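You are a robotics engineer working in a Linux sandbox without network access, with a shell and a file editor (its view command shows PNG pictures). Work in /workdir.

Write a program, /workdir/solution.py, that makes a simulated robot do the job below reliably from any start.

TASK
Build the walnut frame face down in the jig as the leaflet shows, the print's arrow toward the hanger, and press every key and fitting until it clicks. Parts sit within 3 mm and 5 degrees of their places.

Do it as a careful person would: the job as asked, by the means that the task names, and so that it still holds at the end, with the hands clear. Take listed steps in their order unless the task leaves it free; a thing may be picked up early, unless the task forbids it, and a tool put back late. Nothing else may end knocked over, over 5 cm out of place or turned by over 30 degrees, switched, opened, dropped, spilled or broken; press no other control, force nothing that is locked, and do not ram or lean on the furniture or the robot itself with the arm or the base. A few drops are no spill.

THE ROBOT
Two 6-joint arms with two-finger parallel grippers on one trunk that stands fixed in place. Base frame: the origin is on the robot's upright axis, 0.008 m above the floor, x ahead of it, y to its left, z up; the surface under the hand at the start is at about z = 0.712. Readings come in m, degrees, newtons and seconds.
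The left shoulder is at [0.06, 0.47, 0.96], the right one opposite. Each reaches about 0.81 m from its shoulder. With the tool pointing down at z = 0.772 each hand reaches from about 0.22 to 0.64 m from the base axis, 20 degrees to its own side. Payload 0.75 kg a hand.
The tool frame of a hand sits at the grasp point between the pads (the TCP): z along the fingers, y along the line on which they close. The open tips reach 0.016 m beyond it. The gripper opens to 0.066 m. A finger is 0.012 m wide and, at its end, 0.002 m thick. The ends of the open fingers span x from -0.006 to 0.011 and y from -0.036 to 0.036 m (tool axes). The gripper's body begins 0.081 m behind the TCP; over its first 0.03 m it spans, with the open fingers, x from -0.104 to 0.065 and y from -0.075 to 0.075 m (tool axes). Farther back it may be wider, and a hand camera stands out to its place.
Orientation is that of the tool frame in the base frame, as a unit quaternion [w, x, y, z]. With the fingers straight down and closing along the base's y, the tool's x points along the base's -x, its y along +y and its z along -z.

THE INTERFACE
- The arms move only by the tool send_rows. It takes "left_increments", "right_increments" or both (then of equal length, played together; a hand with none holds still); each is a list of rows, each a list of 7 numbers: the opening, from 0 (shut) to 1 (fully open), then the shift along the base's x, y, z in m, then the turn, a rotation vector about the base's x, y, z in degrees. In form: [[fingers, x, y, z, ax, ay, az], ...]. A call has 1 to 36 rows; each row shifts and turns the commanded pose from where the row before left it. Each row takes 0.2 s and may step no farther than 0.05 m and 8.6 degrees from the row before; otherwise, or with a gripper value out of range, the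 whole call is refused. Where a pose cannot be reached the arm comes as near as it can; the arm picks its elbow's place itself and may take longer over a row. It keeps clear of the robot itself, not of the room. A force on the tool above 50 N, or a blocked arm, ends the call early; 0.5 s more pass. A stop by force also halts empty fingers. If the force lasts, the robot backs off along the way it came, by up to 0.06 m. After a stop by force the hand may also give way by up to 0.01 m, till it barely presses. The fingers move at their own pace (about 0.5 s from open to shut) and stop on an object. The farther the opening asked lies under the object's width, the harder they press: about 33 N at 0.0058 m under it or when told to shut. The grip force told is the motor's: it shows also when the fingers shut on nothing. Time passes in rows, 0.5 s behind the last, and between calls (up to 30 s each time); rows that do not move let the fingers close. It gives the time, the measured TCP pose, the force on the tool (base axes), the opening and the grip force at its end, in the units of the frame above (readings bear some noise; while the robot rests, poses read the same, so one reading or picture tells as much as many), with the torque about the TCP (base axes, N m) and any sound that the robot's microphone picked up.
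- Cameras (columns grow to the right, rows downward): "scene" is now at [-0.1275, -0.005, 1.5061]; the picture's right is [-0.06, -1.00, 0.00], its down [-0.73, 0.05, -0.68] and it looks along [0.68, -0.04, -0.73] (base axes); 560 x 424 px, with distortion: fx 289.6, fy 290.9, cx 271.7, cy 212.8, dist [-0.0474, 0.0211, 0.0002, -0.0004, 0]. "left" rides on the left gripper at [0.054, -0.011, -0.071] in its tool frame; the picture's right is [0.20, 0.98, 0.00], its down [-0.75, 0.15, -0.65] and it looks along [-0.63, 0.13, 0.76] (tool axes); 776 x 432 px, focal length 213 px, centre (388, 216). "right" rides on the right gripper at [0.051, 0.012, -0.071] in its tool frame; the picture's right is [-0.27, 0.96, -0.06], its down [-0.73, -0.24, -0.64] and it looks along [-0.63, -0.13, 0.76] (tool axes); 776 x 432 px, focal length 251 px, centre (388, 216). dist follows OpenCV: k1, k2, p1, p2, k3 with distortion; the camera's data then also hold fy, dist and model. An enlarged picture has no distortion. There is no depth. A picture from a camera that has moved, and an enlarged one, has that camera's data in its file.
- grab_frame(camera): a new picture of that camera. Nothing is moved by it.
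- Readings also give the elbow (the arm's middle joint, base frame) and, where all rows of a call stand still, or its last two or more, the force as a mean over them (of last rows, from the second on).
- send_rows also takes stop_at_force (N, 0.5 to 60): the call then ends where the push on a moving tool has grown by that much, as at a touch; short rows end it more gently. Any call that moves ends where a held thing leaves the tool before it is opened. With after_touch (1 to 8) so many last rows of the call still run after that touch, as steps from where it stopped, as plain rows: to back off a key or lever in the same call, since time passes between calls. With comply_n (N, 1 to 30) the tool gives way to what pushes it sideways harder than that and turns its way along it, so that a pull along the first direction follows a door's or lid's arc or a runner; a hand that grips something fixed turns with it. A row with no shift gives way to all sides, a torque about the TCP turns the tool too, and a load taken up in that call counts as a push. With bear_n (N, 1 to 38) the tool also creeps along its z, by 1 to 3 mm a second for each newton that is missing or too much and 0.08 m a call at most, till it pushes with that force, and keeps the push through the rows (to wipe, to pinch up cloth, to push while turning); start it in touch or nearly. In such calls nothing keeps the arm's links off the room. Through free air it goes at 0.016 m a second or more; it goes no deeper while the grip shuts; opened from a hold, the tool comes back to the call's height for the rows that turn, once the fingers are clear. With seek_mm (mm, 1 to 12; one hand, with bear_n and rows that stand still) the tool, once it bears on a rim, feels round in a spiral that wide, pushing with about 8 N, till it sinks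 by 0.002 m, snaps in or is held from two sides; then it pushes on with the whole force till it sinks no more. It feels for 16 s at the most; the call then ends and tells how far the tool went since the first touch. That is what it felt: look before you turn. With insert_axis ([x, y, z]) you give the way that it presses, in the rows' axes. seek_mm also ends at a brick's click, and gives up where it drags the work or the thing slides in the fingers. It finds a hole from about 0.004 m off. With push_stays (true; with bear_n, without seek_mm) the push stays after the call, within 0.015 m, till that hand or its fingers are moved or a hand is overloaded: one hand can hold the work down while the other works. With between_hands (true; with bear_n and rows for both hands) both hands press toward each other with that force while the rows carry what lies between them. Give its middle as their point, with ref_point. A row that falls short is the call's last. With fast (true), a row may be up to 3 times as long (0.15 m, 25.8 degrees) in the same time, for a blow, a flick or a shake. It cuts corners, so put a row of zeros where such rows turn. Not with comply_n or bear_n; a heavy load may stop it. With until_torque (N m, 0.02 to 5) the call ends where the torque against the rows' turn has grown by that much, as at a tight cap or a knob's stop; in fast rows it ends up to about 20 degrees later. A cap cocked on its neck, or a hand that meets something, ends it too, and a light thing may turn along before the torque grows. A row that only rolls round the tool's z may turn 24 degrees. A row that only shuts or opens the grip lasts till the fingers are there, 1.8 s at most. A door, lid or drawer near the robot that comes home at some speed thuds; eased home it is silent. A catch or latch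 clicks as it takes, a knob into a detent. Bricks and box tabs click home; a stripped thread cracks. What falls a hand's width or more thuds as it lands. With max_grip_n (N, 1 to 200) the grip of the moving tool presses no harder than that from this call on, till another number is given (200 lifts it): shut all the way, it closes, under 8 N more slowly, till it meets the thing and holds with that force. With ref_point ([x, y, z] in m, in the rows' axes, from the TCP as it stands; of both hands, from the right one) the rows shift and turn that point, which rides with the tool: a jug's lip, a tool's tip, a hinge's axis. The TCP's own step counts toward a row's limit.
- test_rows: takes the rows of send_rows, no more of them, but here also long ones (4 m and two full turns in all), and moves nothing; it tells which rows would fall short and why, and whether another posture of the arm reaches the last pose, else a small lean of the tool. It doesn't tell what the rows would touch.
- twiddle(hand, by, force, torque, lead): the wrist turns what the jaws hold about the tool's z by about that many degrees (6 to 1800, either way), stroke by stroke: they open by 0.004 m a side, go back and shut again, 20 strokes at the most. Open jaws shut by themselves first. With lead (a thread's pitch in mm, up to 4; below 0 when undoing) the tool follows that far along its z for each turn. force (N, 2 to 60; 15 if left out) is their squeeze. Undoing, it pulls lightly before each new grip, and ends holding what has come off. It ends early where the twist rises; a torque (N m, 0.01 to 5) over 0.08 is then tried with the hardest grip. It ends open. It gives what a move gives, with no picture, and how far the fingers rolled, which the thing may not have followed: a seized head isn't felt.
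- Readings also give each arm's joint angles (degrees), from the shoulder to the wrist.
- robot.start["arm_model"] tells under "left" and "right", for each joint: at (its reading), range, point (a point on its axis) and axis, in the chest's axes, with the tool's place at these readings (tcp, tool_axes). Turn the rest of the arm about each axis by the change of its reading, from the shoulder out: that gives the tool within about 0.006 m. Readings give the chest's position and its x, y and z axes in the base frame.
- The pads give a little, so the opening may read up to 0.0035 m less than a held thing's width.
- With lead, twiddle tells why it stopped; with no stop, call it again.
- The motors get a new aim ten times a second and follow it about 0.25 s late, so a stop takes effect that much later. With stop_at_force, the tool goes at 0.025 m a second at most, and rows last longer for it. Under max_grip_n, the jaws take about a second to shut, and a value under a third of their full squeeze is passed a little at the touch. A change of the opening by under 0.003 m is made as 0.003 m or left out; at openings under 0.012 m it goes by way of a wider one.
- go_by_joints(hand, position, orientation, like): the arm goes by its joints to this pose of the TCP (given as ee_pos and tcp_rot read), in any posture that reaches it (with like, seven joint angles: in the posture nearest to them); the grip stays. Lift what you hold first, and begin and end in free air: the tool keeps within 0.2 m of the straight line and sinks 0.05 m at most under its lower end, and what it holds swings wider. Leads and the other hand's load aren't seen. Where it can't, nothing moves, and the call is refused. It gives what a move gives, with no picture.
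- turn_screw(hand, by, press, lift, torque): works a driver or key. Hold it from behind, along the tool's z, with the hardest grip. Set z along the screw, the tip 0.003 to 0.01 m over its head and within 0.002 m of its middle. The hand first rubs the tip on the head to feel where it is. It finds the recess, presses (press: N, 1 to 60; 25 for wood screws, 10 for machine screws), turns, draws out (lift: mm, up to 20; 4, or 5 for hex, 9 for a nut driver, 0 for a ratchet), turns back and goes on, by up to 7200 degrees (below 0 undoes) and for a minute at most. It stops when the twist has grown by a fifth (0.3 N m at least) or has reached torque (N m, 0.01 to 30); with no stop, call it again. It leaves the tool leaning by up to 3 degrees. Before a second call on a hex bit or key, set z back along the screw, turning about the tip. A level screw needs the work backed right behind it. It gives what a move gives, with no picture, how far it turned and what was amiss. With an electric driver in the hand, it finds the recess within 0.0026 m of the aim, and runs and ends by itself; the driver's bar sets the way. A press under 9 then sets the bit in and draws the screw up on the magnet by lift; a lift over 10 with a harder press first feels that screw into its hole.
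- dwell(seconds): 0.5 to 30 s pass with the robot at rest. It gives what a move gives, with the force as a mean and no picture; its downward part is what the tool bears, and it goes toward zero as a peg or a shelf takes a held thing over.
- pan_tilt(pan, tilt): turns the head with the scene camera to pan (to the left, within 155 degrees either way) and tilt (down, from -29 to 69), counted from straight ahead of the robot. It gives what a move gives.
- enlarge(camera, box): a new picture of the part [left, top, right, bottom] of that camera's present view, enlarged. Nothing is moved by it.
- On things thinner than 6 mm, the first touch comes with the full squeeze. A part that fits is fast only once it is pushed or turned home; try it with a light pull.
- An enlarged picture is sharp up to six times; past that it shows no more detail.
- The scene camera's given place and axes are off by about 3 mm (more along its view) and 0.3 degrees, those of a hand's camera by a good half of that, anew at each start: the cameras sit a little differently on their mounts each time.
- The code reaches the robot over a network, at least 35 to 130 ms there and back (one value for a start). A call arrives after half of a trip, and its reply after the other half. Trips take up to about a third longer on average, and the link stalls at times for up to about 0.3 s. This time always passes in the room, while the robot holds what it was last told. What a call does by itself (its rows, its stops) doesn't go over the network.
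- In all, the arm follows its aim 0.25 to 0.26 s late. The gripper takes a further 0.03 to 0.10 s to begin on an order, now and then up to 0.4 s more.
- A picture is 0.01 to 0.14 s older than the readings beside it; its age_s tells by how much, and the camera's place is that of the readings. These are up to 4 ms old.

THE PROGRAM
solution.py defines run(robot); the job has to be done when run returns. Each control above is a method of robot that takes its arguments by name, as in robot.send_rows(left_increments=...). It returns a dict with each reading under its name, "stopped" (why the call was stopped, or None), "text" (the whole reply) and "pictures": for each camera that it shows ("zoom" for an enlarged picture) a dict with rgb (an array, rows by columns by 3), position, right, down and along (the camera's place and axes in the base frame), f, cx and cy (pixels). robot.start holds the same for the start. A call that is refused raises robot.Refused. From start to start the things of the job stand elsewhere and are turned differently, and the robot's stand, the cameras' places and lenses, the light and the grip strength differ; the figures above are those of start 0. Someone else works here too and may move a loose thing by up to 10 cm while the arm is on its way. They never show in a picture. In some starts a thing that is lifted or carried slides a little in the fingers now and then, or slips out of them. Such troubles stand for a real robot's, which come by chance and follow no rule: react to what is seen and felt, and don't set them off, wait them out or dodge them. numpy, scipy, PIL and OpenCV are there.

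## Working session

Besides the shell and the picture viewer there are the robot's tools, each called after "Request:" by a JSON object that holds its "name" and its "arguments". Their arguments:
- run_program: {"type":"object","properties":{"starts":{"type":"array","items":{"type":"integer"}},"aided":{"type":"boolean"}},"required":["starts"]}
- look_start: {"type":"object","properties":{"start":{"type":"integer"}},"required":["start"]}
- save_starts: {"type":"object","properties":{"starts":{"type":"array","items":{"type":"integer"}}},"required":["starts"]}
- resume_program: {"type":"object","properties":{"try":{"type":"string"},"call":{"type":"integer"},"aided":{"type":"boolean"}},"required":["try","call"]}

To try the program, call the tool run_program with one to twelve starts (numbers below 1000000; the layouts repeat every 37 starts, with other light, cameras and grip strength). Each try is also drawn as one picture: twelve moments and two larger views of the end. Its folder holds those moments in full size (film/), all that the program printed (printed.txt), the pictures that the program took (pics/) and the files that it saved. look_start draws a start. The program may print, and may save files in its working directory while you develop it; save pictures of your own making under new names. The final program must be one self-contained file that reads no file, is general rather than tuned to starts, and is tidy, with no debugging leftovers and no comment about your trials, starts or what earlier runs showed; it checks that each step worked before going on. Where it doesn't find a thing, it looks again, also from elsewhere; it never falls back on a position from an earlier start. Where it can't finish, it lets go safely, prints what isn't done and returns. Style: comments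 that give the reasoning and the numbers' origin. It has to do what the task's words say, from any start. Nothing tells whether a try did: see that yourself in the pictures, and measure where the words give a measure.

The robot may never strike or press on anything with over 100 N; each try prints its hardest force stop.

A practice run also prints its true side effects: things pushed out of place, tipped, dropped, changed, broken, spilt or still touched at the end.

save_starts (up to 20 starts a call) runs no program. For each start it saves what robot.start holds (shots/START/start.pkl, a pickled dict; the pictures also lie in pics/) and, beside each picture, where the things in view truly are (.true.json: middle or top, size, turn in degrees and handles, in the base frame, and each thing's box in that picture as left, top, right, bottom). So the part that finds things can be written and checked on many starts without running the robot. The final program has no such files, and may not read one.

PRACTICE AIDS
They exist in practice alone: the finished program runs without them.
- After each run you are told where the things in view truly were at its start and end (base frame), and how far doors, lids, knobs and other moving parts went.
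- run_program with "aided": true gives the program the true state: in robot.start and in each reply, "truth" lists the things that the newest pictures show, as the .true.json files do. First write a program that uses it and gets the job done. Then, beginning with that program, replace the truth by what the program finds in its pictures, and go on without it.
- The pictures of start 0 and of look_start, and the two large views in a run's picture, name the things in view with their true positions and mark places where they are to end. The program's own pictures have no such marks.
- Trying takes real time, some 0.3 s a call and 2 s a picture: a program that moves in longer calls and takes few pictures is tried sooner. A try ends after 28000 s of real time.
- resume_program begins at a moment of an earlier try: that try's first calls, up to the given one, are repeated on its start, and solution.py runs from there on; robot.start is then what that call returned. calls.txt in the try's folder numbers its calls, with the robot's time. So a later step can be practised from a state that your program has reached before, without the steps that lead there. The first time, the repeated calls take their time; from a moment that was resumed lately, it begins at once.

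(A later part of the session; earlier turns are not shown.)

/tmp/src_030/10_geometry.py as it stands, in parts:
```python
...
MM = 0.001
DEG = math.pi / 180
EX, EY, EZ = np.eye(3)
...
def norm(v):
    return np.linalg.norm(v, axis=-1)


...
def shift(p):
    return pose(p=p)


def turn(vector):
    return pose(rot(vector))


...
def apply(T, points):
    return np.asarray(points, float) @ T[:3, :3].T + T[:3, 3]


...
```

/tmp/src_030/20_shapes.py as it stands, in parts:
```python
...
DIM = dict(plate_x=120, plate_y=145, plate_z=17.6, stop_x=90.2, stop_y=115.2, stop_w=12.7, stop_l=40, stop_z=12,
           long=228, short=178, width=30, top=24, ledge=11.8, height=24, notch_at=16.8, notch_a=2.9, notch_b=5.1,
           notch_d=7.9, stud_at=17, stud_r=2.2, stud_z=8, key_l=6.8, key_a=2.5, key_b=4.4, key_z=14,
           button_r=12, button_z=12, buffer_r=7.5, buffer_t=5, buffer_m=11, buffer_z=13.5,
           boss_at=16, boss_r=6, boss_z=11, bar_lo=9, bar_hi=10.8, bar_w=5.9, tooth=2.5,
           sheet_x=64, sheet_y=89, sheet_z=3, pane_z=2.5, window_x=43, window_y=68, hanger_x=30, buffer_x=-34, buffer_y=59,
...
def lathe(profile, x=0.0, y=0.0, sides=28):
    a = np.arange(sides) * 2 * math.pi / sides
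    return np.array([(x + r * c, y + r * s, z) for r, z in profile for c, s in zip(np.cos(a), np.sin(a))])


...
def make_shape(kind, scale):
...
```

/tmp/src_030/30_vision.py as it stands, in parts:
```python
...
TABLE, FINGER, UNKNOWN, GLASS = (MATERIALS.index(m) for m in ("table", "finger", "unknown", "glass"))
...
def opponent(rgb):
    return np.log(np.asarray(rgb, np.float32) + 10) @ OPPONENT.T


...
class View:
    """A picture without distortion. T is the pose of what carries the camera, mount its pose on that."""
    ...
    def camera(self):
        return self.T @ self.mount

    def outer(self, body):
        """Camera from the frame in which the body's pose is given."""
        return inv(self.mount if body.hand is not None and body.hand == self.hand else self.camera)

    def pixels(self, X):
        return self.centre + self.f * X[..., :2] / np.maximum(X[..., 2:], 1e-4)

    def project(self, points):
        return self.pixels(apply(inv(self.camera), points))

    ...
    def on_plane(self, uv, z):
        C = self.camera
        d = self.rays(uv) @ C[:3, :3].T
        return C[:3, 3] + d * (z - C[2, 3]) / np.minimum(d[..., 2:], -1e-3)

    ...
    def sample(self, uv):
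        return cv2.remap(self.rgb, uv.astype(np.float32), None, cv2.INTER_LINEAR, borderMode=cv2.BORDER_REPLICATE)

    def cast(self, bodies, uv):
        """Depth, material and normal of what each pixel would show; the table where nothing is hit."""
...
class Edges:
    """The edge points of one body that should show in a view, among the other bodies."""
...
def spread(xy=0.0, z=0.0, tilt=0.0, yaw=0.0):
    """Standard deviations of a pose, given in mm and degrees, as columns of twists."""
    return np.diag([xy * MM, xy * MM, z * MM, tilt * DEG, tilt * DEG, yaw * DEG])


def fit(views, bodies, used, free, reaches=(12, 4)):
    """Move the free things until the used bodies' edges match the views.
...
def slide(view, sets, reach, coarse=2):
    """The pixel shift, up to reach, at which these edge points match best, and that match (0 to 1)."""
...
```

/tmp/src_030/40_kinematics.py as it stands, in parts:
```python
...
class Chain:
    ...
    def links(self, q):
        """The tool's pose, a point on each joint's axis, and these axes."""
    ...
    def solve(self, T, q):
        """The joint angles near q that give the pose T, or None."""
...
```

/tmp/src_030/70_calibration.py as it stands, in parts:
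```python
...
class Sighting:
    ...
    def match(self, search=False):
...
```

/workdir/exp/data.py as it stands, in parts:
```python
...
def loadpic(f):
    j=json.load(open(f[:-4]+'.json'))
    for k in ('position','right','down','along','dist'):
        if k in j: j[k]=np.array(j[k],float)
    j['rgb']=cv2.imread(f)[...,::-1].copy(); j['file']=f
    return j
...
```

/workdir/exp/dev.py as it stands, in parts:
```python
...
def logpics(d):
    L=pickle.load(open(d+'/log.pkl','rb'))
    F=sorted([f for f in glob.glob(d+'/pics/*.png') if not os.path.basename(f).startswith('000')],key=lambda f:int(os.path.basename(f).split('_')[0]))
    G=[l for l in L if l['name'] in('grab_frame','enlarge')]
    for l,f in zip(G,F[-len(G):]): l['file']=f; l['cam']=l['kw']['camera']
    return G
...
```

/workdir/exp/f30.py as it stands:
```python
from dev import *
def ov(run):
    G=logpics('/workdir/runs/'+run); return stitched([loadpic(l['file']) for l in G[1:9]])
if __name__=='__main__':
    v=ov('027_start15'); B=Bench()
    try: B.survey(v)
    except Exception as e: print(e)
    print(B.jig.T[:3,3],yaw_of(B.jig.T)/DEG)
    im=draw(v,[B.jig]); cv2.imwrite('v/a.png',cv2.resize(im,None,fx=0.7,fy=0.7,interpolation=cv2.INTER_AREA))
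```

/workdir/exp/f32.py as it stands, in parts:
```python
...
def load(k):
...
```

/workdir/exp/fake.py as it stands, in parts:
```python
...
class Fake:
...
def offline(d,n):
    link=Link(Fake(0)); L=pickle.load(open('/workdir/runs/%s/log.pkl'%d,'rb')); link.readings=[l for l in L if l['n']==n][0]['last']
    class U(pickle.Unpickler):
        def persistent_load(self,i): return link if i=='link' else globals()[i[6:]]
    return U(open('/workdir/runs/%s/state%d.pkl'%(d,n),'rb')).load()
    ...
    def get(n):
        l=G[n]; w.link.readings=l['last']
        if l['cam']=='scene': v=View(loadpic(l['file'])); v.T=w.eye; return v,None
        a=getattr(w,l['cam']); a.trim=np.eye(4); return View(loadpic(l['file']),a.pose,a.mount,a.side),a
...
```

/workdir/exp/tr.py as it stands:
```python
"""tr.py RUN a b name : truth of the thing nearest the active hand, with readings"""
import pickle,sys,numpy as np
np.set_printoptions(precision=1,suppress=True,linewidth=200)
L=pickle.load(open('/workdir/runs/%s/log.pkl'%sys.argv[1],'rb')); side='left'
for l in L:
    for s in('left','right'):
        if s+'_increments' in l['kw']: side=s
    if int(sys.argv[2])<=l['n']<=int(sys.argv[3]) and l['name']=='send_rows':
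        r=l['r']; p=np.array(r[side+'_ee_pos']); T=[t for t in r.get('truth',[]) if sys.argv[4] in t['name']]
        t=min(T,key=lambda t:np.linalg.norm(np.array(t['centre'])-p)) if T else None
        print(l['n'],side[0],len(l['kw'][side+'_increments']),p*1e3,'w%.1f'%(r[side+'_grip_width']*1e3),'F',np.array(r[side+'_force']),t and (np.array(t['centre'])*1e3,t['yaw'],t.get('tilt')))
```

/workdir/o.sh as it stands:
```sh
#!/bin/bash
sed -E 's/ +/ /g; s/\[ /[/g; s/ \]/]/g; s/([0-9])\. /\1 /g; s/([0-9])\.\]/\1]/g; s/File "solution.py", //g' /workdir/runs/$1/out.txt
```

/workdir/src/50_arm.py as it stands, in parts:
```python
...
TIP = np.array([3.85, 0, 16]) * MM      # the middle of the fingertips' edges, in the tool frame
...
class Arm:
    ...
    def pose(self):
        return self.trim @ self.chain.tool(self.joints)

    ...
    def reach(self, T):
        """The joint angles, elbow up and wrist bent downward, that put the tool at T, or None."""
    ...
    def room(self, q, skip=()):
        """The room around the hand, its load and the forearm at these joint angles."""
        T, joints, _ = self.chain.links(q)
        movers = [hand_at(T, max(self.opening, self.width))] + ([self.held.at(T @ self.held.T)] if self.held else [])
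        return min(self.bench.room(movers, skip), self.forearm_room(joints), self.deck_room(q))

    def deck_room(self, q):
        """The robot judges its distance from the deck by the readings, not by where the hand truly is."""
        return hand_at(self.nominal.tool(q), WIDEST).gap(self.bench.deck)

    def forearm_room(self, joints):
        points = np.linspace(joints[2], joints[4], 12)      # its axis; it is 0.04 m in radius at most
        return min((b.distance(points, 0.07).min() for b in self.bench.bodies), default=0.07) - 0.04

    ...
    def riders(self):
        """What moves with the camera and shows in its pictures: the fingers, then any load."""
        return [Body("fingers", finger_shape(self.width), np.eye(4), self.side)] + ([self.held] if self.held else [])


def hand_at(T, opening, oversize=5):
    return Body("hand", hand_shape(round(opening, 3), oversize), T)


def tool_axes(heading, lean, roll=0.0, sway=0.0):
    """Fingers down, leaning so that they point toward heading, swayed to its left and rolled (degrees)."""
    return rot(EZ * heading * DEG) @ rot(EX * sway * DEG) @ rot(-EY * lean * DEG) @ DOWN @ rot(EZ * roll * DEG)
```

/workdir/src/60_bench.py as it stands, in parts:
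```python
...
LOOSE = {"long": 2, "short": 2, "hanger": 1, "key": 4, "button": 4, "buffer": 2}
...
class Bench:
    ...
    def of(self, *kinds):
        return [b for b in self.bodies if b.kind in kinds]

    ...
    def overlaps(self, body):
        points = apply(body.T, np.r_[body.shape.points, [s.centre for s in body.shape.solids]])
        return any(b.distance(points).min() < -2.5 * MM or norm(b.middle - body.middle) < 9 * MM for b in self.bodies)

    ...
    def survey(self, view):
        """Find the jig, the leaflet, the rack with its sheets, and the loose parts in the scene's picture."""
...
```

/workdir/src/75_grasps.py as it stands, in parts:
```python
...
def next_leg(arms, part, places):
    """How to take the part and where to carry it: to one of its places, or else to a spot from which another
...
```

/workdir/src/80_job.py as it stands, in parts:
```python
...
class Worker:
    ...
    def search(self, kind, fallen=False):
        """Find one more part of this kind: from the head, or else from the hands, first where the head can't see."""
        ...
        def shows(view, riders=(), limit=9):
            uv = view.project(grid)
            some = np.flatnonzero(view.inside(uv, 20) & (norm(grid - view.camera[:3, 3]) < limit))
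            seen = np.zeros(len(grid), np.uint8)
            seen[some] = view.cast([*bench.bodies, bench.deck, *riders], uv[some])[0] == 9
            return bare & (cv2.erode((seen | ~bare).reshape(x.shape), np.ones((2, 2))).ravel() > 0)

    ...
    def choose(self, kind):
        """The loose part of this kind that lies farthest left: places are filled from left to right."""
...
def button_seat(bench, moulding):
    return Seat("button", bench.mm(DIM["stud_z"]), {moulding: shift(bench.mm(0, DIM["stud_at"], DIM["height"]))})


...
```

```bash
cd /workdir && ./rep <<'EOF'
@@@ 30
def aim_camera(
===
def standout(view, body, bodies):
    """How well the colours part a body's outline from a band of 1 to 4 mm around it: 1 if wholly, 0 if not at all."""
    X = apply(view.outer(body) @ body.T, body.shape.centre)
    cell = body.shape.radius / 18
    steps = np.arange(-body.shape.radius - 5 * MM, body.shape.radius + 5 * MM, cell) * view.f / X[2]
    uv = view.pixels(X) + np.dstack(np.meshgrid(steps, steps))
    own = view.cast([body], uv.reshape(-1, 2))[0].reshape(uv.shape[:2])
    depth, material = (a.reshape(own.shape) for a in view.cast([b for b in bodies if b is not body and b.kind != "pane"], uv.reshape(-1, 2))[:2])
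    away = cv2.distanceTransform((own == 9).astype(np.uint8), cv2.DIST_L2, 3) * cell
    inside = view.inside(uv) & (own < depth)
    band = view.inside(uv) & (away > MM) & (away < 4 * MM + cell) & ~np.isin(material, (FINGER, UNKNOWN, body.shape.solids[0].material))
    if min(inside.sum(), band.sum()) < 20:
        return 0.0
    looks = cv2.blur(opponent(view.sample(uv)), (3, 3))
    # Fisher's direction, so that shading and shadows, which vary within each side, count for little.
    scatter = np.cov(looks[inside].T) + np.cov(looks[band].T) + 0.015 ** 2 * np.eye(3)
    value = looks @ np.linalg.solve(scatter, looks[inside].mean(0) - looks[band].mean(0))
    return max((value[inside] > cut).mean() - (value[band] > cut).mean() for cut in np.quantile(value[band], np.linspace(0.5, 1, 26)))


def aim_camera(
@@@ 20
        "button": lambda: ([(lathe([(D["button_r"] - 0.7, 0), (D["button_r"], 0.7), (D["button_r"], D["button_z"] - 0.7), (D["button_r"] - 0.7, D["button_z"])]), "black")], 2),
===
        "button": lambda: (button_pieces(), 2),
@@@ 20
def hanger_pieces():
===
def button_pieces():
    """A disc with a rounded top edge."""
    r, z, c = DIM["button_r"], DIM["button_z"], DIM["button_c"]
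    return [(lathe([(r, 0)] + [(r - c + c * math.cos(a), z - c + c * math.sin(a)) for a in np.radians([0, 45, 90])]), "black")]


def hanger_pieces():
@@@ 20
button_r=12, button_z=12,
===
button_r=12, button_z=12, button_c=1.5,
EOF
cat > exp/f46.py <<'EOF'
"""all candidates in all first overviews, with scores"""
from f30 import *
from multiprocessing import Pool
RUNS=[os.path.basename(d) for d in sorted(glob.glob('runs/02[678]*')+glob.glob('runs/03[02]*'))]
def crop(v,b,n=48):
    c=v.project(b.middle); r=(b.shape.radius+.006)*v.f/norm(b.middle-v.camera[:3,3]); s=np.linspace(-r,r,n)
    return v.sample(c+np.dstack(np.meshgrid(s,s)))[...,::-1].astype(np.uint8)
def one(r):
    v=ov(r); B=Bench(); out=[]; st=B.settle
    def settle(view,body,*a):
        m=st(view,body,*a)
        if m>0.25 and not B.overlaps(body): out.append((r,body.kind,m,standout(view,body,B.bodies),bool(B.shows(view,body,())),body.middle,crop(view,body)))
        return m
    B.settle=settle; B.survey(v); return out
if __name__=='__main__': pickle.dump(sum(Pool(2).map(one,RUNS),[]),open('/tmp/f46.pkl','wb'))
EOF
time python3 exp/f46.py
cat > exp/f47.py <<'EOF'
import pickle,numpy as np,cv2
R=pickle.load(open('/tmp/f46.pkl','rb')); rows=[]
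for kind in('long','short','hanger','key','button','buffer'):
    L=[]
    for r in sorted([r for r in R if r[1]==kind],key=lambda r:-r[2]-r[3]):
        if not any(q[0]==r[0] and np.linalg.norm(q[5]-r[5])<.02 for q in L): L.append(r)
    good=[r for r in L if r[3]>0.85 and r[2]>0.6 and r[4]]; rest=sorted([r for r in L if not any(r is g for g in good)],key=lambda r:-r[3]); print(kind,len(good),len(rest))
    ims=[]
    for r in rest[:52]:
        im=np.vstack([r[6],np.zeros((12,48,3),np.uint8)]); cv2.putText(im,'%d %d'%(r[2]*100,r[3]*100),(0,58),0,0.38,(255,255,255) if r[4] else (0,0,255)); ims.append(im)
    ims+=[np.zeros((60,48,3),np.uint8)]*(-len(ims)%26); rows+=[np.hstack(ims[i:i+26]) for i in range(0,len(ims),26)]
cv2.imwrite('v/a.png',np.vstack(rows))
EOF
python3 exp/f47.py
```

```text
long 88 287
short 90 23
hanger 44 361
key 167 2
button 161 24
buffer 63 86
real	3m52.483s
user	6m45.995s
sys	0m26.228s
```

View /workdir/v/a.png

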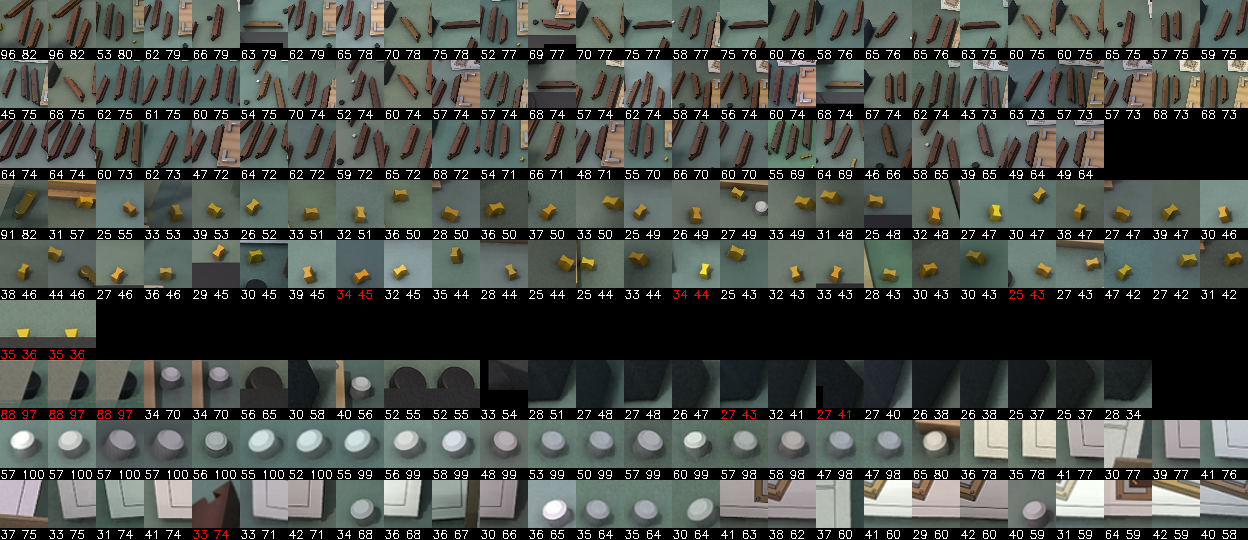

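```bash
cd /workdir && ./rep <<'EOF'
@@@ 30
def standout(view, body, bodies):
...
def aim_camera(
===
def standout(view, body, bodies, reach=0.0):
    """How well the colours part a body's outline from a band of 1 to 4 mm around it (0 to 1), at the best pixel shift
    up to reach (m). Returns that shift and the score."""
    X = apply(view.outer(body) @ body.T, body.shape.centre)
    cell, half = body.shape.radius / 18, body.shape.radius + 5 * MM + reach
    steps = np.arange(-half, half, cell) * view.f / X[2]
    uv = view.pixels(X) + np.dstack(np.meshgrid(steps, steps))
    own = view.cast([body], uv.reshape(-1, 2))[0].reshape(uv.shape[:2])
    rest = view.cast([b for b in bodies if b is not body and b.kind != "pane"], uv.reshape(-1, 2))
    depth, material = rest[0].reshape(own.shape), rest[1].reshape(own.shape)
    away = cv2.distanceTransform((own == 9).astype(np.uint8), cv2.DIST_L2, 3) * cell
    # Where something known has the same colour, the picture says nothing about this body.
    telling = view.inside(uv) & (material != body.shape.solids[0].material)
    inside = telling & (own < depth)
    band = telling & (away > MM) & (away < 4 * MM + cell) & ~np.isin(material, (FINGER, UNKNOWN))
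    if min(inside.sum(), 2 * band.sum()) < 0.3 * (own < 9).sum():
        return np.zeros(2), 0.0
    # Fisher's direction, so that shading and shadows, which vary within each side, count for little.
    looks = cv2.blur(opponent(view.sample(uv)), (3, 3))
    scatter = np.cov(looks[inside].T) + np.cov(looks[band].T) + 0.015 ** 2 * np.eye(3)
    value = looks @ np.linalg.solve(scatter, looks[inside].mean(0) - looks[band].mean(0))
    template, r = np.float32(inside / inside.sum() - band / band.sum()), int(reach / cell)
    cuts = np.linspace(np.median(value[band]), np.quantile(value[inside], 0.7), 14)
    scores = np.max([cv2.matchTemplate(np.pad(np.float32(value > cut), r), template, cv2.TM_CCORR) for cut in cuts], 0)
    return (np.unravel_index(scores.argmax(), scores.shape)[::-1] - np.array(r)) * cell * view.f / X[2], float(scores.max())


def aim_camera(
@@@ 60
        """Fit a body that lies within reach of its pose, trying these further yaws; returns the match."""
...
        return match
===
        """Fit a body that lies within reach of its pose, trying these further yaws. Returns the match: a third of it
        for the edges that show, and two thirds for how the body stands out."""
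        bodies = [b for b in self.bodies if b is not body] + [body, *others]
        middle, T0, tries = body.middle, body.T, []
        pixels = view.f / norm(middle - view.camera[:3, 3])
        for yaw in yaws:
            body.T = shift(middle) @ turn(EZ * yaw * DEG) @ shift(-middle) @ T0
            moves = [slide(view, [Edges(view, body, bodies if crowded or others else [body])], reach * pixels, max(1, round(pixels * 0.7 * MM)))]
            if len(yaws) == 1:
                moves.append(standout(view, body, bodies, reach))
            tries += [(score, shift(view.on_plane(view.project(middle) + move, middle[2]) - middle) @ body.T) for move, score in moves]
        results = []
        for _, body.T in sorted(tries, key=lambda t: -t[0])[:3]:
            share, count = fit([view], bodies, [body], [([body], free)], (max(5, pixels * 3 * MM), max(3, pixels * 1.2 * MM), 3))[body]
            results.append(((share * count / (count + 3) + 2 * standout(view, body, bodies)[1]) / 3, body.T))
        match, body.T = max(results, key=lambda r: r[0])
        return match
@@@ 60
ENOUGH = {"buffer": 0.45}       # the share of edges that must show; a buffer's shaded side is as dull as the table
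===
ENOUGH = 0.72       # the match that a part must reach; a corner of some larger thing can get two thirds
@@@ 60
            if score > ENOUGH.get(kind, 0.6) and len(found)
===
            # A short moulding fills 78 % of a long one's outline.
            if score > (0.8 if kind == "long" else ENOUGH) and len(found)
EOF
python3 - <<'EOF'
import re
s=open('/workdir/exp/f46.py').read()
s=s.replace("if m>0.25 and","if m>0.45 and").replace("standout(view,body,B.bodies),","standout(view,body,B.bodies)[1],")
open('/workdir/exp/f46.py','w').write(s)
s=open('/workdir/exp/f47.py').read()
s=s.replace("r[3]>0.85 and r[2]>0.6 and r[4]","r[2]>0.84 and r[4]").replace("key=lambda r:-r[3]","key=lambda r:-r[2]").replace("rest[:52]","rest[:26]")
open('/workdir/exp/f47.py','w').write(s)
EOF
cat > exp/f48.py <<'EOF'
"""replay the first spot of each step"""
from fake import *
import re,collections
from multiprocessing import Pool
def one(r):
    G=logpics('/workdir/runs/'+r); out=[]; n=None
    for line in open('/workdir/runs/%s/out.txt'%r):
        m=re.search(r'state saved (\d+)',line)
        if m: n=int(m[1])
        m=re.search(r'^\[(\d+).*take (\w+) (\w+).*\[(.*)\]',line)
        if m and n==int(m[1]):
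            w=offline(r,n); B=w.bench; p=np.array(m[4].split(),float)*MM
            for b in B.of('button'): b.shape=make_shape('button',B.scale)
            part=min(B.of(m[2]),key=lambda b:norm(b.middle-p)); l=next(l for l in G if l['n']>n); n=None
            w.link.readings=l['last']; a=getattr(w,l['cam']); a.trim=np.eye(4); v=View(loadpic(l['file']),a.pose,a.mount,a.side)
            s=B.settle(v,part,8*MM,a.riders(),(0,20,-20) if part.kind=='key' else (0,),spread(4,0,0,8))
            out.append((part.kind,int(100*s),r[-7:],l['n']))
    return out
if __name__=='__main__':
    R=sum(Pool(2).map(one,[os.path.basename(d) for d in glob.glob('/workdir/runs/032*')]),[])
    for k in LOOSE: L=sorted(r[1:] for r in R if r[0]==k); print(k,L[:3],[l[0] for l in L[3:]])
EOF
python3 exp/f48.py; python3 exp/f46.py; python3 exp/f47.py
```

```text
long [(84, 'start49', 102), (89, 'start59', 128), (91, 'start46', 92)] [92, 93, 93, 93, 93, 93, 94, 94, 94, 94, 94, 94, 94, 95, 95, 95, 96, 96, 96, 98]
short [(91, 'start52', 164), (92, 'start57', 151), (92, 'start59', 143)] [93, 93, 93, 93, 94, 94, 94, 94, 94, 94, 94, 94, 95, 95, 95, 96, 96, 96, 96]
hanger [(86, 'start49', 740), (87, 'start60', 670), (89, 'start46', 1243)] [92, 93, 94]
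key [(96, 'start57', 272), (96, 'start58', 196), (97, 'start38', 208)] [97, 97, 98, 98, 98, 98, 98, 98, 98, 98, 98, 98, 98, 98, 98, 98, 98, 98, 98, 98, 99, 99, 99, 99, 99, 99, 99, 99, 99, 99, 99, 99, 99, 99, 99, 99, 99]
button [(28, 'start60', 556), (84, 'start49', 542), (86, 'start38', 652)] [87, 88, 90, 90, 91, 91, 91, 91, 92, 92, 93, 94, 94, 94, 94, 95, 95, 95, 95, 96, 96, 96, 97, 97, 97]
buffer [(40, 'start58', 659), (77, 'start49', 699), (89, 'start46', 1206)] [89, 91, 91, 92, 93, 93, 94, 94, 94, 95]
long 90 254
short 90 3
hanger 45 7
key 166 1
button 161 17
buffer 82 62
```

View /workdir/v/a.png

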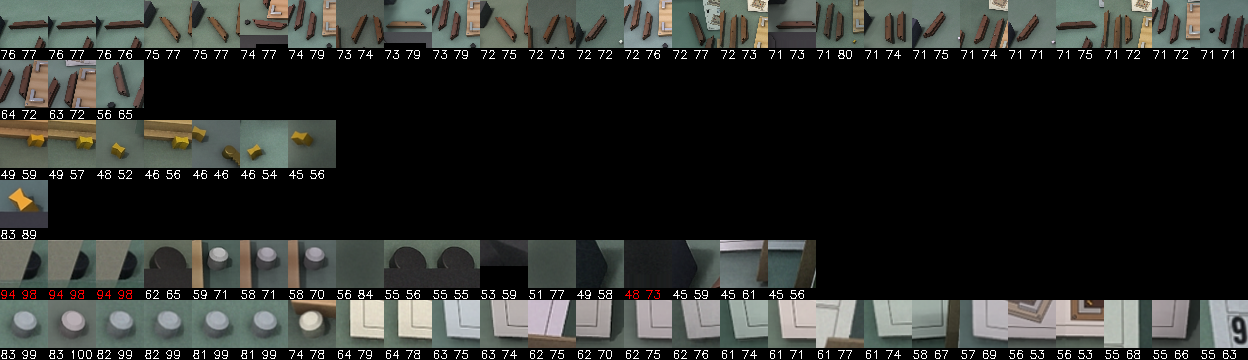

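```bash
cd /workdir
cat > exp/f49.py <<'EOF'
"""insertion depth: measured vs true height above final seat"""
import pickle,sys,re,numpy as np,collections
R=collections.defaultdict(list); D=collections.defaultdict(list)
for d in sys.argv[1:]:
    L={l['n']:l for l in pickle.load(open(d+'/log.pkl','rb'))}; pend=[]
    def near(n):
        while L[n]['name']!='send_rows': n-=1
        l=L[n]; side='left' if 'left_increments' in l['kw'] else 'right'; p=np.array(l['r'][side+'_ee_pos'])
        T=[t for t in l['r'].get('truth',[]) if {'key':'key','button':'button','buffer':'bump','hanger':'hanger'}[kind] in t['name'] and np.linalg.norm((np.array(t['centre'])-p)[:2])<.025]
        return T[0]['centre'][2]*1e3 if T else np.nan
    for line in open(d+'/out.txt'):
        m=re.match(r'\[(\d+) \d+s\] +(\w+) ?(.*)',line)
        if not m: continue
        n=int(m[1])
        if m[2]=='parts': s=float(m[3].split()[-1])
        if m[2]=='take': kind=m[3].split()[0]; pend=[]
        if m[2]=='IN':
            v=np.array(re.search(r'\[(.*?)\]',m[3])[1].split(),float); pend.append((v[2]+{'key':14,'button':8}.get(kind,6)*s-3,near(n),v[2]))
        if m[2]=='DROPPED':
            v=np.array(re.search(r'\[(.*?)\]',m[3])[1].split(),float); D[kind].append(round(v[2],1)); z=near(n)
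            R[kind].append(' '.join('%.0f/%.0f'%(a,b-z) for a,b,c in pend))
for k in R: print(k,'; '.join(R[k]).replace('/nan',''),'\n dropped',np.percentile(D[k],[0,10,50,90,100]))
EOF
python3 exp/f49.py runs/032_start*
```

```text
key 10/9; 13/12 9/8; 13/12 13/12 10/9; 11/10; 11/9; 14/14 12/11; 11/12; 13/13; 10/9; 13/11 13/11 9/8; 10/10; 12/11 8/7; 11/11 9/9; 13/12 13/12 9/7; 11/11 8/7; 13/12 11/9; 10/9; 15/14 11/9; 14/14 12/11; 14/13 10/10; 13/12 13/11 11/9; 13/12 13/12 9/8; 11/8; 11/10; 13/12 13/12 12/12; 13/12 8/7; 11/10; 13/13 12/12 9/9; 13/13 9/8; 13/13 13/13 12/11; 10/11; 13/13 10/10; 12/11 9/8; 12/11 10/9; 13/12 10/9; 10/9; 14/13 14/13 11/10; 11/11; 12/12 12/12 8/8; 12/11 10/8; 14/12 14/13 14/12 14/12 14/12 12/10; 13/12 10/8; 13/12 10/9; 9/8 
 dropped [0.4  0.93 1.4  2.07 4.7 ]
button 2/1; 4/4; 5/7; 7/6 3/2; 4/2; 2/2; 1/1; 8/7 8/7 7/7 7/7 7/6 8/7 3/2; 8/7 8/6 4/2; 4/3; 7/5 3/1; 5/3; 7/6 2/0; 7/6 2/0; 7/7 1/0; 4/7; 5/4; 8/6 4/3; 6/6 0/0; 4/3; 3/3; 1/1; 5/3; 9/7 7/5 5/3; 4/3; 2/1; 3/3; 8/7 3/2 
 dropped [-1.2  -0.08  0.85  1.4   2.2 ]
buffer 4 1; 6 6 6 2; 4 2; 5 1; 6 6 6 1; 4 1; 4; 7 2; 5 2; 6 2; 3; 4 
 dropped [1.4  1.51 1.8  1.89 2.1 ]
hanger 1/1; 4/5 4/4 -1/0; 2/1; 2/3; 2/4; 4 -1 
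 dropped [-2.5  -2.15 -1.35 -0.6  -0.5 ]
```

```bash
cd /workdir && cat > exp/f50.py <<'EOF'
from fake import *
w=offline('032_start59',514); B=w.bench
print([(b.kind,(b.middle*1e3).round()) for b in B.bodies if b not in w.mounted])
d=B.of('dispenser'); print(d and (d[0].shape.low,d[0].shape.high))
part=w.choose('button'); a=w.left
print(np.degrees(a.chain.low),np.degrees(a.chain.high))
for heading in range(90,271,30):
  out=[]
  for lean in (20,30,40,50):
    for roll in (0,180):
        R=tool_axes(heading,lean,roll); T=pose(R,part.middle-R@TIP); q=a.reach(T)
        out.append('-' if q is None else '%d/%d/%d/q%d'%(a.deck_room(q)*1e3,B.room([hand_at(T,.038)],[part])*1e3,a.forearm_room(a.chain.links(q)[1])*1e3,q[5]/DEG))
  print(heading,out)
seat=max((button_seat(B,m) for m in w.frame.values()),key=lambda s:s.T[1,3]); print(seat.T[:3,3])
for p in B.of('button'):
    t=time.time(); print(p.middle,next_leg(w.arms,p,[(0,seat.T@shift(5*MM*EZ))])[0],time.time()-t)
EOF
python3 exp/f50.py; python3 - <<'EOF'
import json,glob
for k in range(27):
    P=set()
    for f in glob.glob('/workdir/shots/%d/pics/*.true.json'%k):
        j=json.load(open(f)); j=j if isinstance(j,list) else list(j.values())[0]
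        for t in j:
            c=t.get('centre') or t.get('top')
            if c and c[1]>0.42 and any(n in t['name'] for n in('button','key','bump','hanger')): P.add((t['name'][-7:],c[0],c[1]))
    if P: print(k,P,end='; ')
EOF
```

```text
[('jig', array([435., 128., 734.])), ('leaflet', array([694., 150., 850.])), ('rack', array([ 522., -166.,  734.])), ('hanger', array([489., 504., 725.])), ('button', array([ 350., -168.,  726.])), ('button', array([270.,  98., 726.])), ('button', array([523., -32., 726.])), ('buffer', array([ 323., -286.,  726.])), ('buffer', array([ 417., -230.,  726.])), ('button', array([196., 588., 726.]))]
[]
[-175. -104.    2. -175. -105. -175.] [175.  70. 178. 175. 126. 175.]
90 ['-', '-', '-', '-', '-', '-', '-', '-']
120 ['-29/-29/30/q164', '-29/-29/30/q-12', '-', '-29/-29/30/q-3', '-', '-29/-24/30/q1', '-', '-25/-15/30/q3']
150 ['-27/-15/30/q160', '-29/-26/30/q-18', '-20/-5/30/q167', '-24/-12/30/q-11', '-', '-12/2/30/q-8', '-', '2/-14/30/q-6']
180 ['-5/1/30/q165', '-29/-18/30/q-13', '5/3/30/q169', '-16/-1/30/q-9', '-', '0/2/30/q-7', '-', '18/-14/30/q-6']
210 ['-', '-29/-26/30/q-4', '-', '-23/-12/30/q-3', '-', '-8/2/30/q-3', '-', '6/-14/30/q-2']
240 ['-', '-28/-23/30/q5', '-', '-22/-14/30/q3', '-', '-14/-11/30/q3', '-', '-6/-14/30/q2']
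270 ['-29/-29/30/q-166', '-29/-29/30/q13', '-29/-29/30/q-170', '-29/-28/30/q9', '-', '-19/-20/30/q7', '-', '-18/-14/30/q6']
[0.43 0.22 0.76]
[ 0.35 -0.17  0.73] 4.697754374732078 0.2348475456237793
[0.27 0.1  0.73] 0.0512 0.0462646484375
[ 0.52 -0.03  0.73] 6.076663502498132 1.0658183097839355
[0.2  0.59 0.73] inf 0.7908637523651123Traceback (most recent call last):
  File "<stdin>", line 6, in <module>
TypeError: 'float' object is not iterable
```

```bash
cd /workdir && ./o.sh 032_start43 | grep -vE "PRESS|saved" | sed -n '/STEP 18/,+9p' | cut -c1-200; python3 exp/tr.py 032_start43 470 500 backing | cut -c1-130 | tail -14 | head -9; ./o.sh 032_start46 | grep -vE "PRESS|saved" | sed -n '/STEP 18/,+3p' | cut -c1-200; python3 exp/tr.py 032_start46 467 473 backing| cut -c1-130;  python3 exp/tr.py 032_start46 487 492 backing| cut -c1-130; for s in 38 61; do ./o.sh 032_start$s | grep -vE "PRESS|saved" | sed -n '/STEP 18/,+6p' | cut -c1-160; done
```

```text
[434 892s] STEP 18 laying the backing
[434 892s] plan ((-1, 0, -25), 8.0, 156) ((-1, 0, -25), 0.0, 90) ((1, 0, 25), 0.0, 90) ((1, 0, 25), 0.1, 120)
[437 900s] look r [-0.1 0.2 0.3 -0 -0.3 -0] jig 0.00/0 | rack 0.98/331 [0.1 -0.5 0]
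[438 901s] lower 1 [0.1 0.9 1 0.2 0.1 -0.1] [2.2 0.5 1.8]
[439 902s] pinch 7.1000000000000005 30.0
[439 902s] TROUBLE the fingers closed to 7.1 mm on the backing
[450 916s] plan ((-1, 0, -25), 8.0, 156) ((-1, 0, -25), 0.0, 90) ((1, 0, 25), 0.0, 90) ((1, 0, 25), 0.1, 120)
[452 921s] look r [0.2 -0.2 0.5 0.1 -0.1 0] jig 0.00/0 | rack 0.83/330 [-0.5 0.5 0]
[455 923s] lower 3 [0.7 -0.2 1.6 -0.2 -0 0] [-8.5 -2.3 0.2]
[456 924s] pinch 0.0 23.4
470 r 3 [ 683.6 -309.4  874.2] w31.7 F [ 2.1 -0.1  2.4] (array([ 696., -298.,  755.]), -101.0, 180)
471 r 3 [ 682.3 -309.6  869.1] w0.0 F [-9.2 -4.2  0. ] (array([ 696., -298.,  755.]), -101.0, 180)
472 r 5 [ 680.5 -309.7  895.4] w0.0 F [-1.4 -0.4 -2.9] (array([ 696., -298.,  755.]), -101.0, 180)
473 r 3 [ 678.3 -308.   916.8] w0.0 F [-1.1  0.6 -3.2] (array([ 696., -298.,  755.]), -101.0, 180)
474 r 26 [ 229.9 -580.2 1032.6] w66.0 F [ 1.4 -0.7  2.9] (array([ 696., -298.,  755.]), -101.0, 180)
483 r 25 [ 681.3 -314.7  904.1] w32.0 F [ 2.5 -0.1  1.4] (array([ 696., -298.,  755.]), -101.0, 180)
485 r 4 [ 684.  -308.5  873.7] w32.0 F [1.2 1.  2. ] (array([ 696., -298.,  755.]), -101.0, 180)
486 r 2 [ 683.2 -309.6  873.2] w32.0 F [-8.7 -2.9 -1.2] (array([ 696., -298.,  755.]), -101.0, 180)
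487 r 3 [ 683.3 -309.2  874.6] w0.0 F [-10.4  -2.4  -0.5] (array([ 696., -298.,  755.]), -101.0, 180)
[465 954s] STEP 18 laying the backing
[465 955s] plan ((-1, 0, -25), 5.5, 165) ((-1, 0, -25), 0.0, 90) ((1, -15, 25), 0.4, 90) ((1, -15, 25), 2.0, 119)
[468 962s] look r [0 0.1 0.4 -0.1 -0.2 0] jig 0.00/0 | rack 0.98/306 [-0.1 -0.3 -0]
[469 963s] lower 1 [-0.1 1.2 0.5 0 -0.2 0.1] [-3.1 0.6 2.5]
467 r 21 [ 673.6 -393.3  876.1] w32.0 F [-0.9  0.4  1.7] (array([ 676., -369.,  781.]), -83.0, 87)
469 r 3 [ 676.9 -395.4  846.5] w32.0 F [-3.1  0.6  2.5] (array([ 676., -369.,  781.]), -83.0, 87)
470 r 3 [ 677.1 -395.7  846.5] w4.3 F [-1.6  0.3  2.7] (array([ 674., -370.,  781.]), -83.0, 90)
471 r 8 [ 680.6 -395.9  868.9] w0.0 F [-10.3  -1.5  -0.9] (array([ 677., -373.,  781.]), -83.0, 87)
472 r 3 [ 680.6 -395.9  868.9] w0.0 F [-9.5 -1.3 -2.3] (array([ 677., -373.,  781.]), -83.0, 87)
487 r 22 [ 676.2 -397.4  878.3] w32.0 F [2.1 0.  2.3] (array([ 677., -373.,  781.]), -83.0, 87)
489 r 4 [ 677.3 -395.3  845.3] w32.0 F [1.1 0.1 1.6] (array([ 677., -373.,  781.]), -83.0, 87)
490 r 3 [ 677.1 -395.4  845.1] w4.3 F [-2.5 -0.6  4.1] (array([ 674., -373.,  781.]), -83.0, 90)
491 r 8 [ 680.5 -395.   869.4] w1.7 F [ 3.8  1.  -2.3] (array([ 691., -371.,  805.]), -83.0, 105)
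492 r 31 [328.3 -63.1 895. ] w1.7 F [-3.5 -2.3  2.7] (array([363.,  -1., 906.]), 179.0, 0)
[494 942s] STEP 18 laying the backing
[494 942s] plan ((-1, 0, -25), 4.1, 171) ((-1, 0, -25), 0.0, 90) ((1, -15, 25), 0.4, 90) ((1, -15, 25), 0.4, 119)
[497 949s] look r [1 -1.2 2.3 -0.4 1 0.2] jig 0.88/8 | rack 0.81/332 [-2.2 -0.9 0.3]
[498 950s] lower 1 [0.2 0.9 0.4 0.3 -0.2 -0] [2.2 1 2.7]
[499 951s] pinch 3.0999999999999996 32.9
[500 954s] lifted [-3 -0.6 -3.1]
[503 967s] watch (np.float64(0.8243243243243243), 296) [-3.05 -0.05 -1.94 -0.12 -0.49 -0.39]
[523 1081s] STEP 18 laying the backing
[523 1081s] plan ((-1, 0, -25), 3.4, 171) ((-1, 0, -25), 0.0, 90) ((1, -15, 25), 0.4, 90) ((1, -15, 25), 0.4, 119)
[526 1089s] look r [0.8 -0.2 -1.4 0 1.1 -0] jig 0.00/0 | rack 0.89/252 [-2.1 0.7 -0.1]
[527 1089s] lower 1 [-1.2 0.7 3.2 0.1 -0.2 0.1] [3 -0.1 1.8]
[528 1091s] pinch 3.5 25.1
[529 1093s] lifted [-1.8 0.4 -3.9]
[532 1108s] watch (np.float64(0.7898305084745763), 295) [5.26 0.04 2.26 -0.22 -0.01 -0.32]
```

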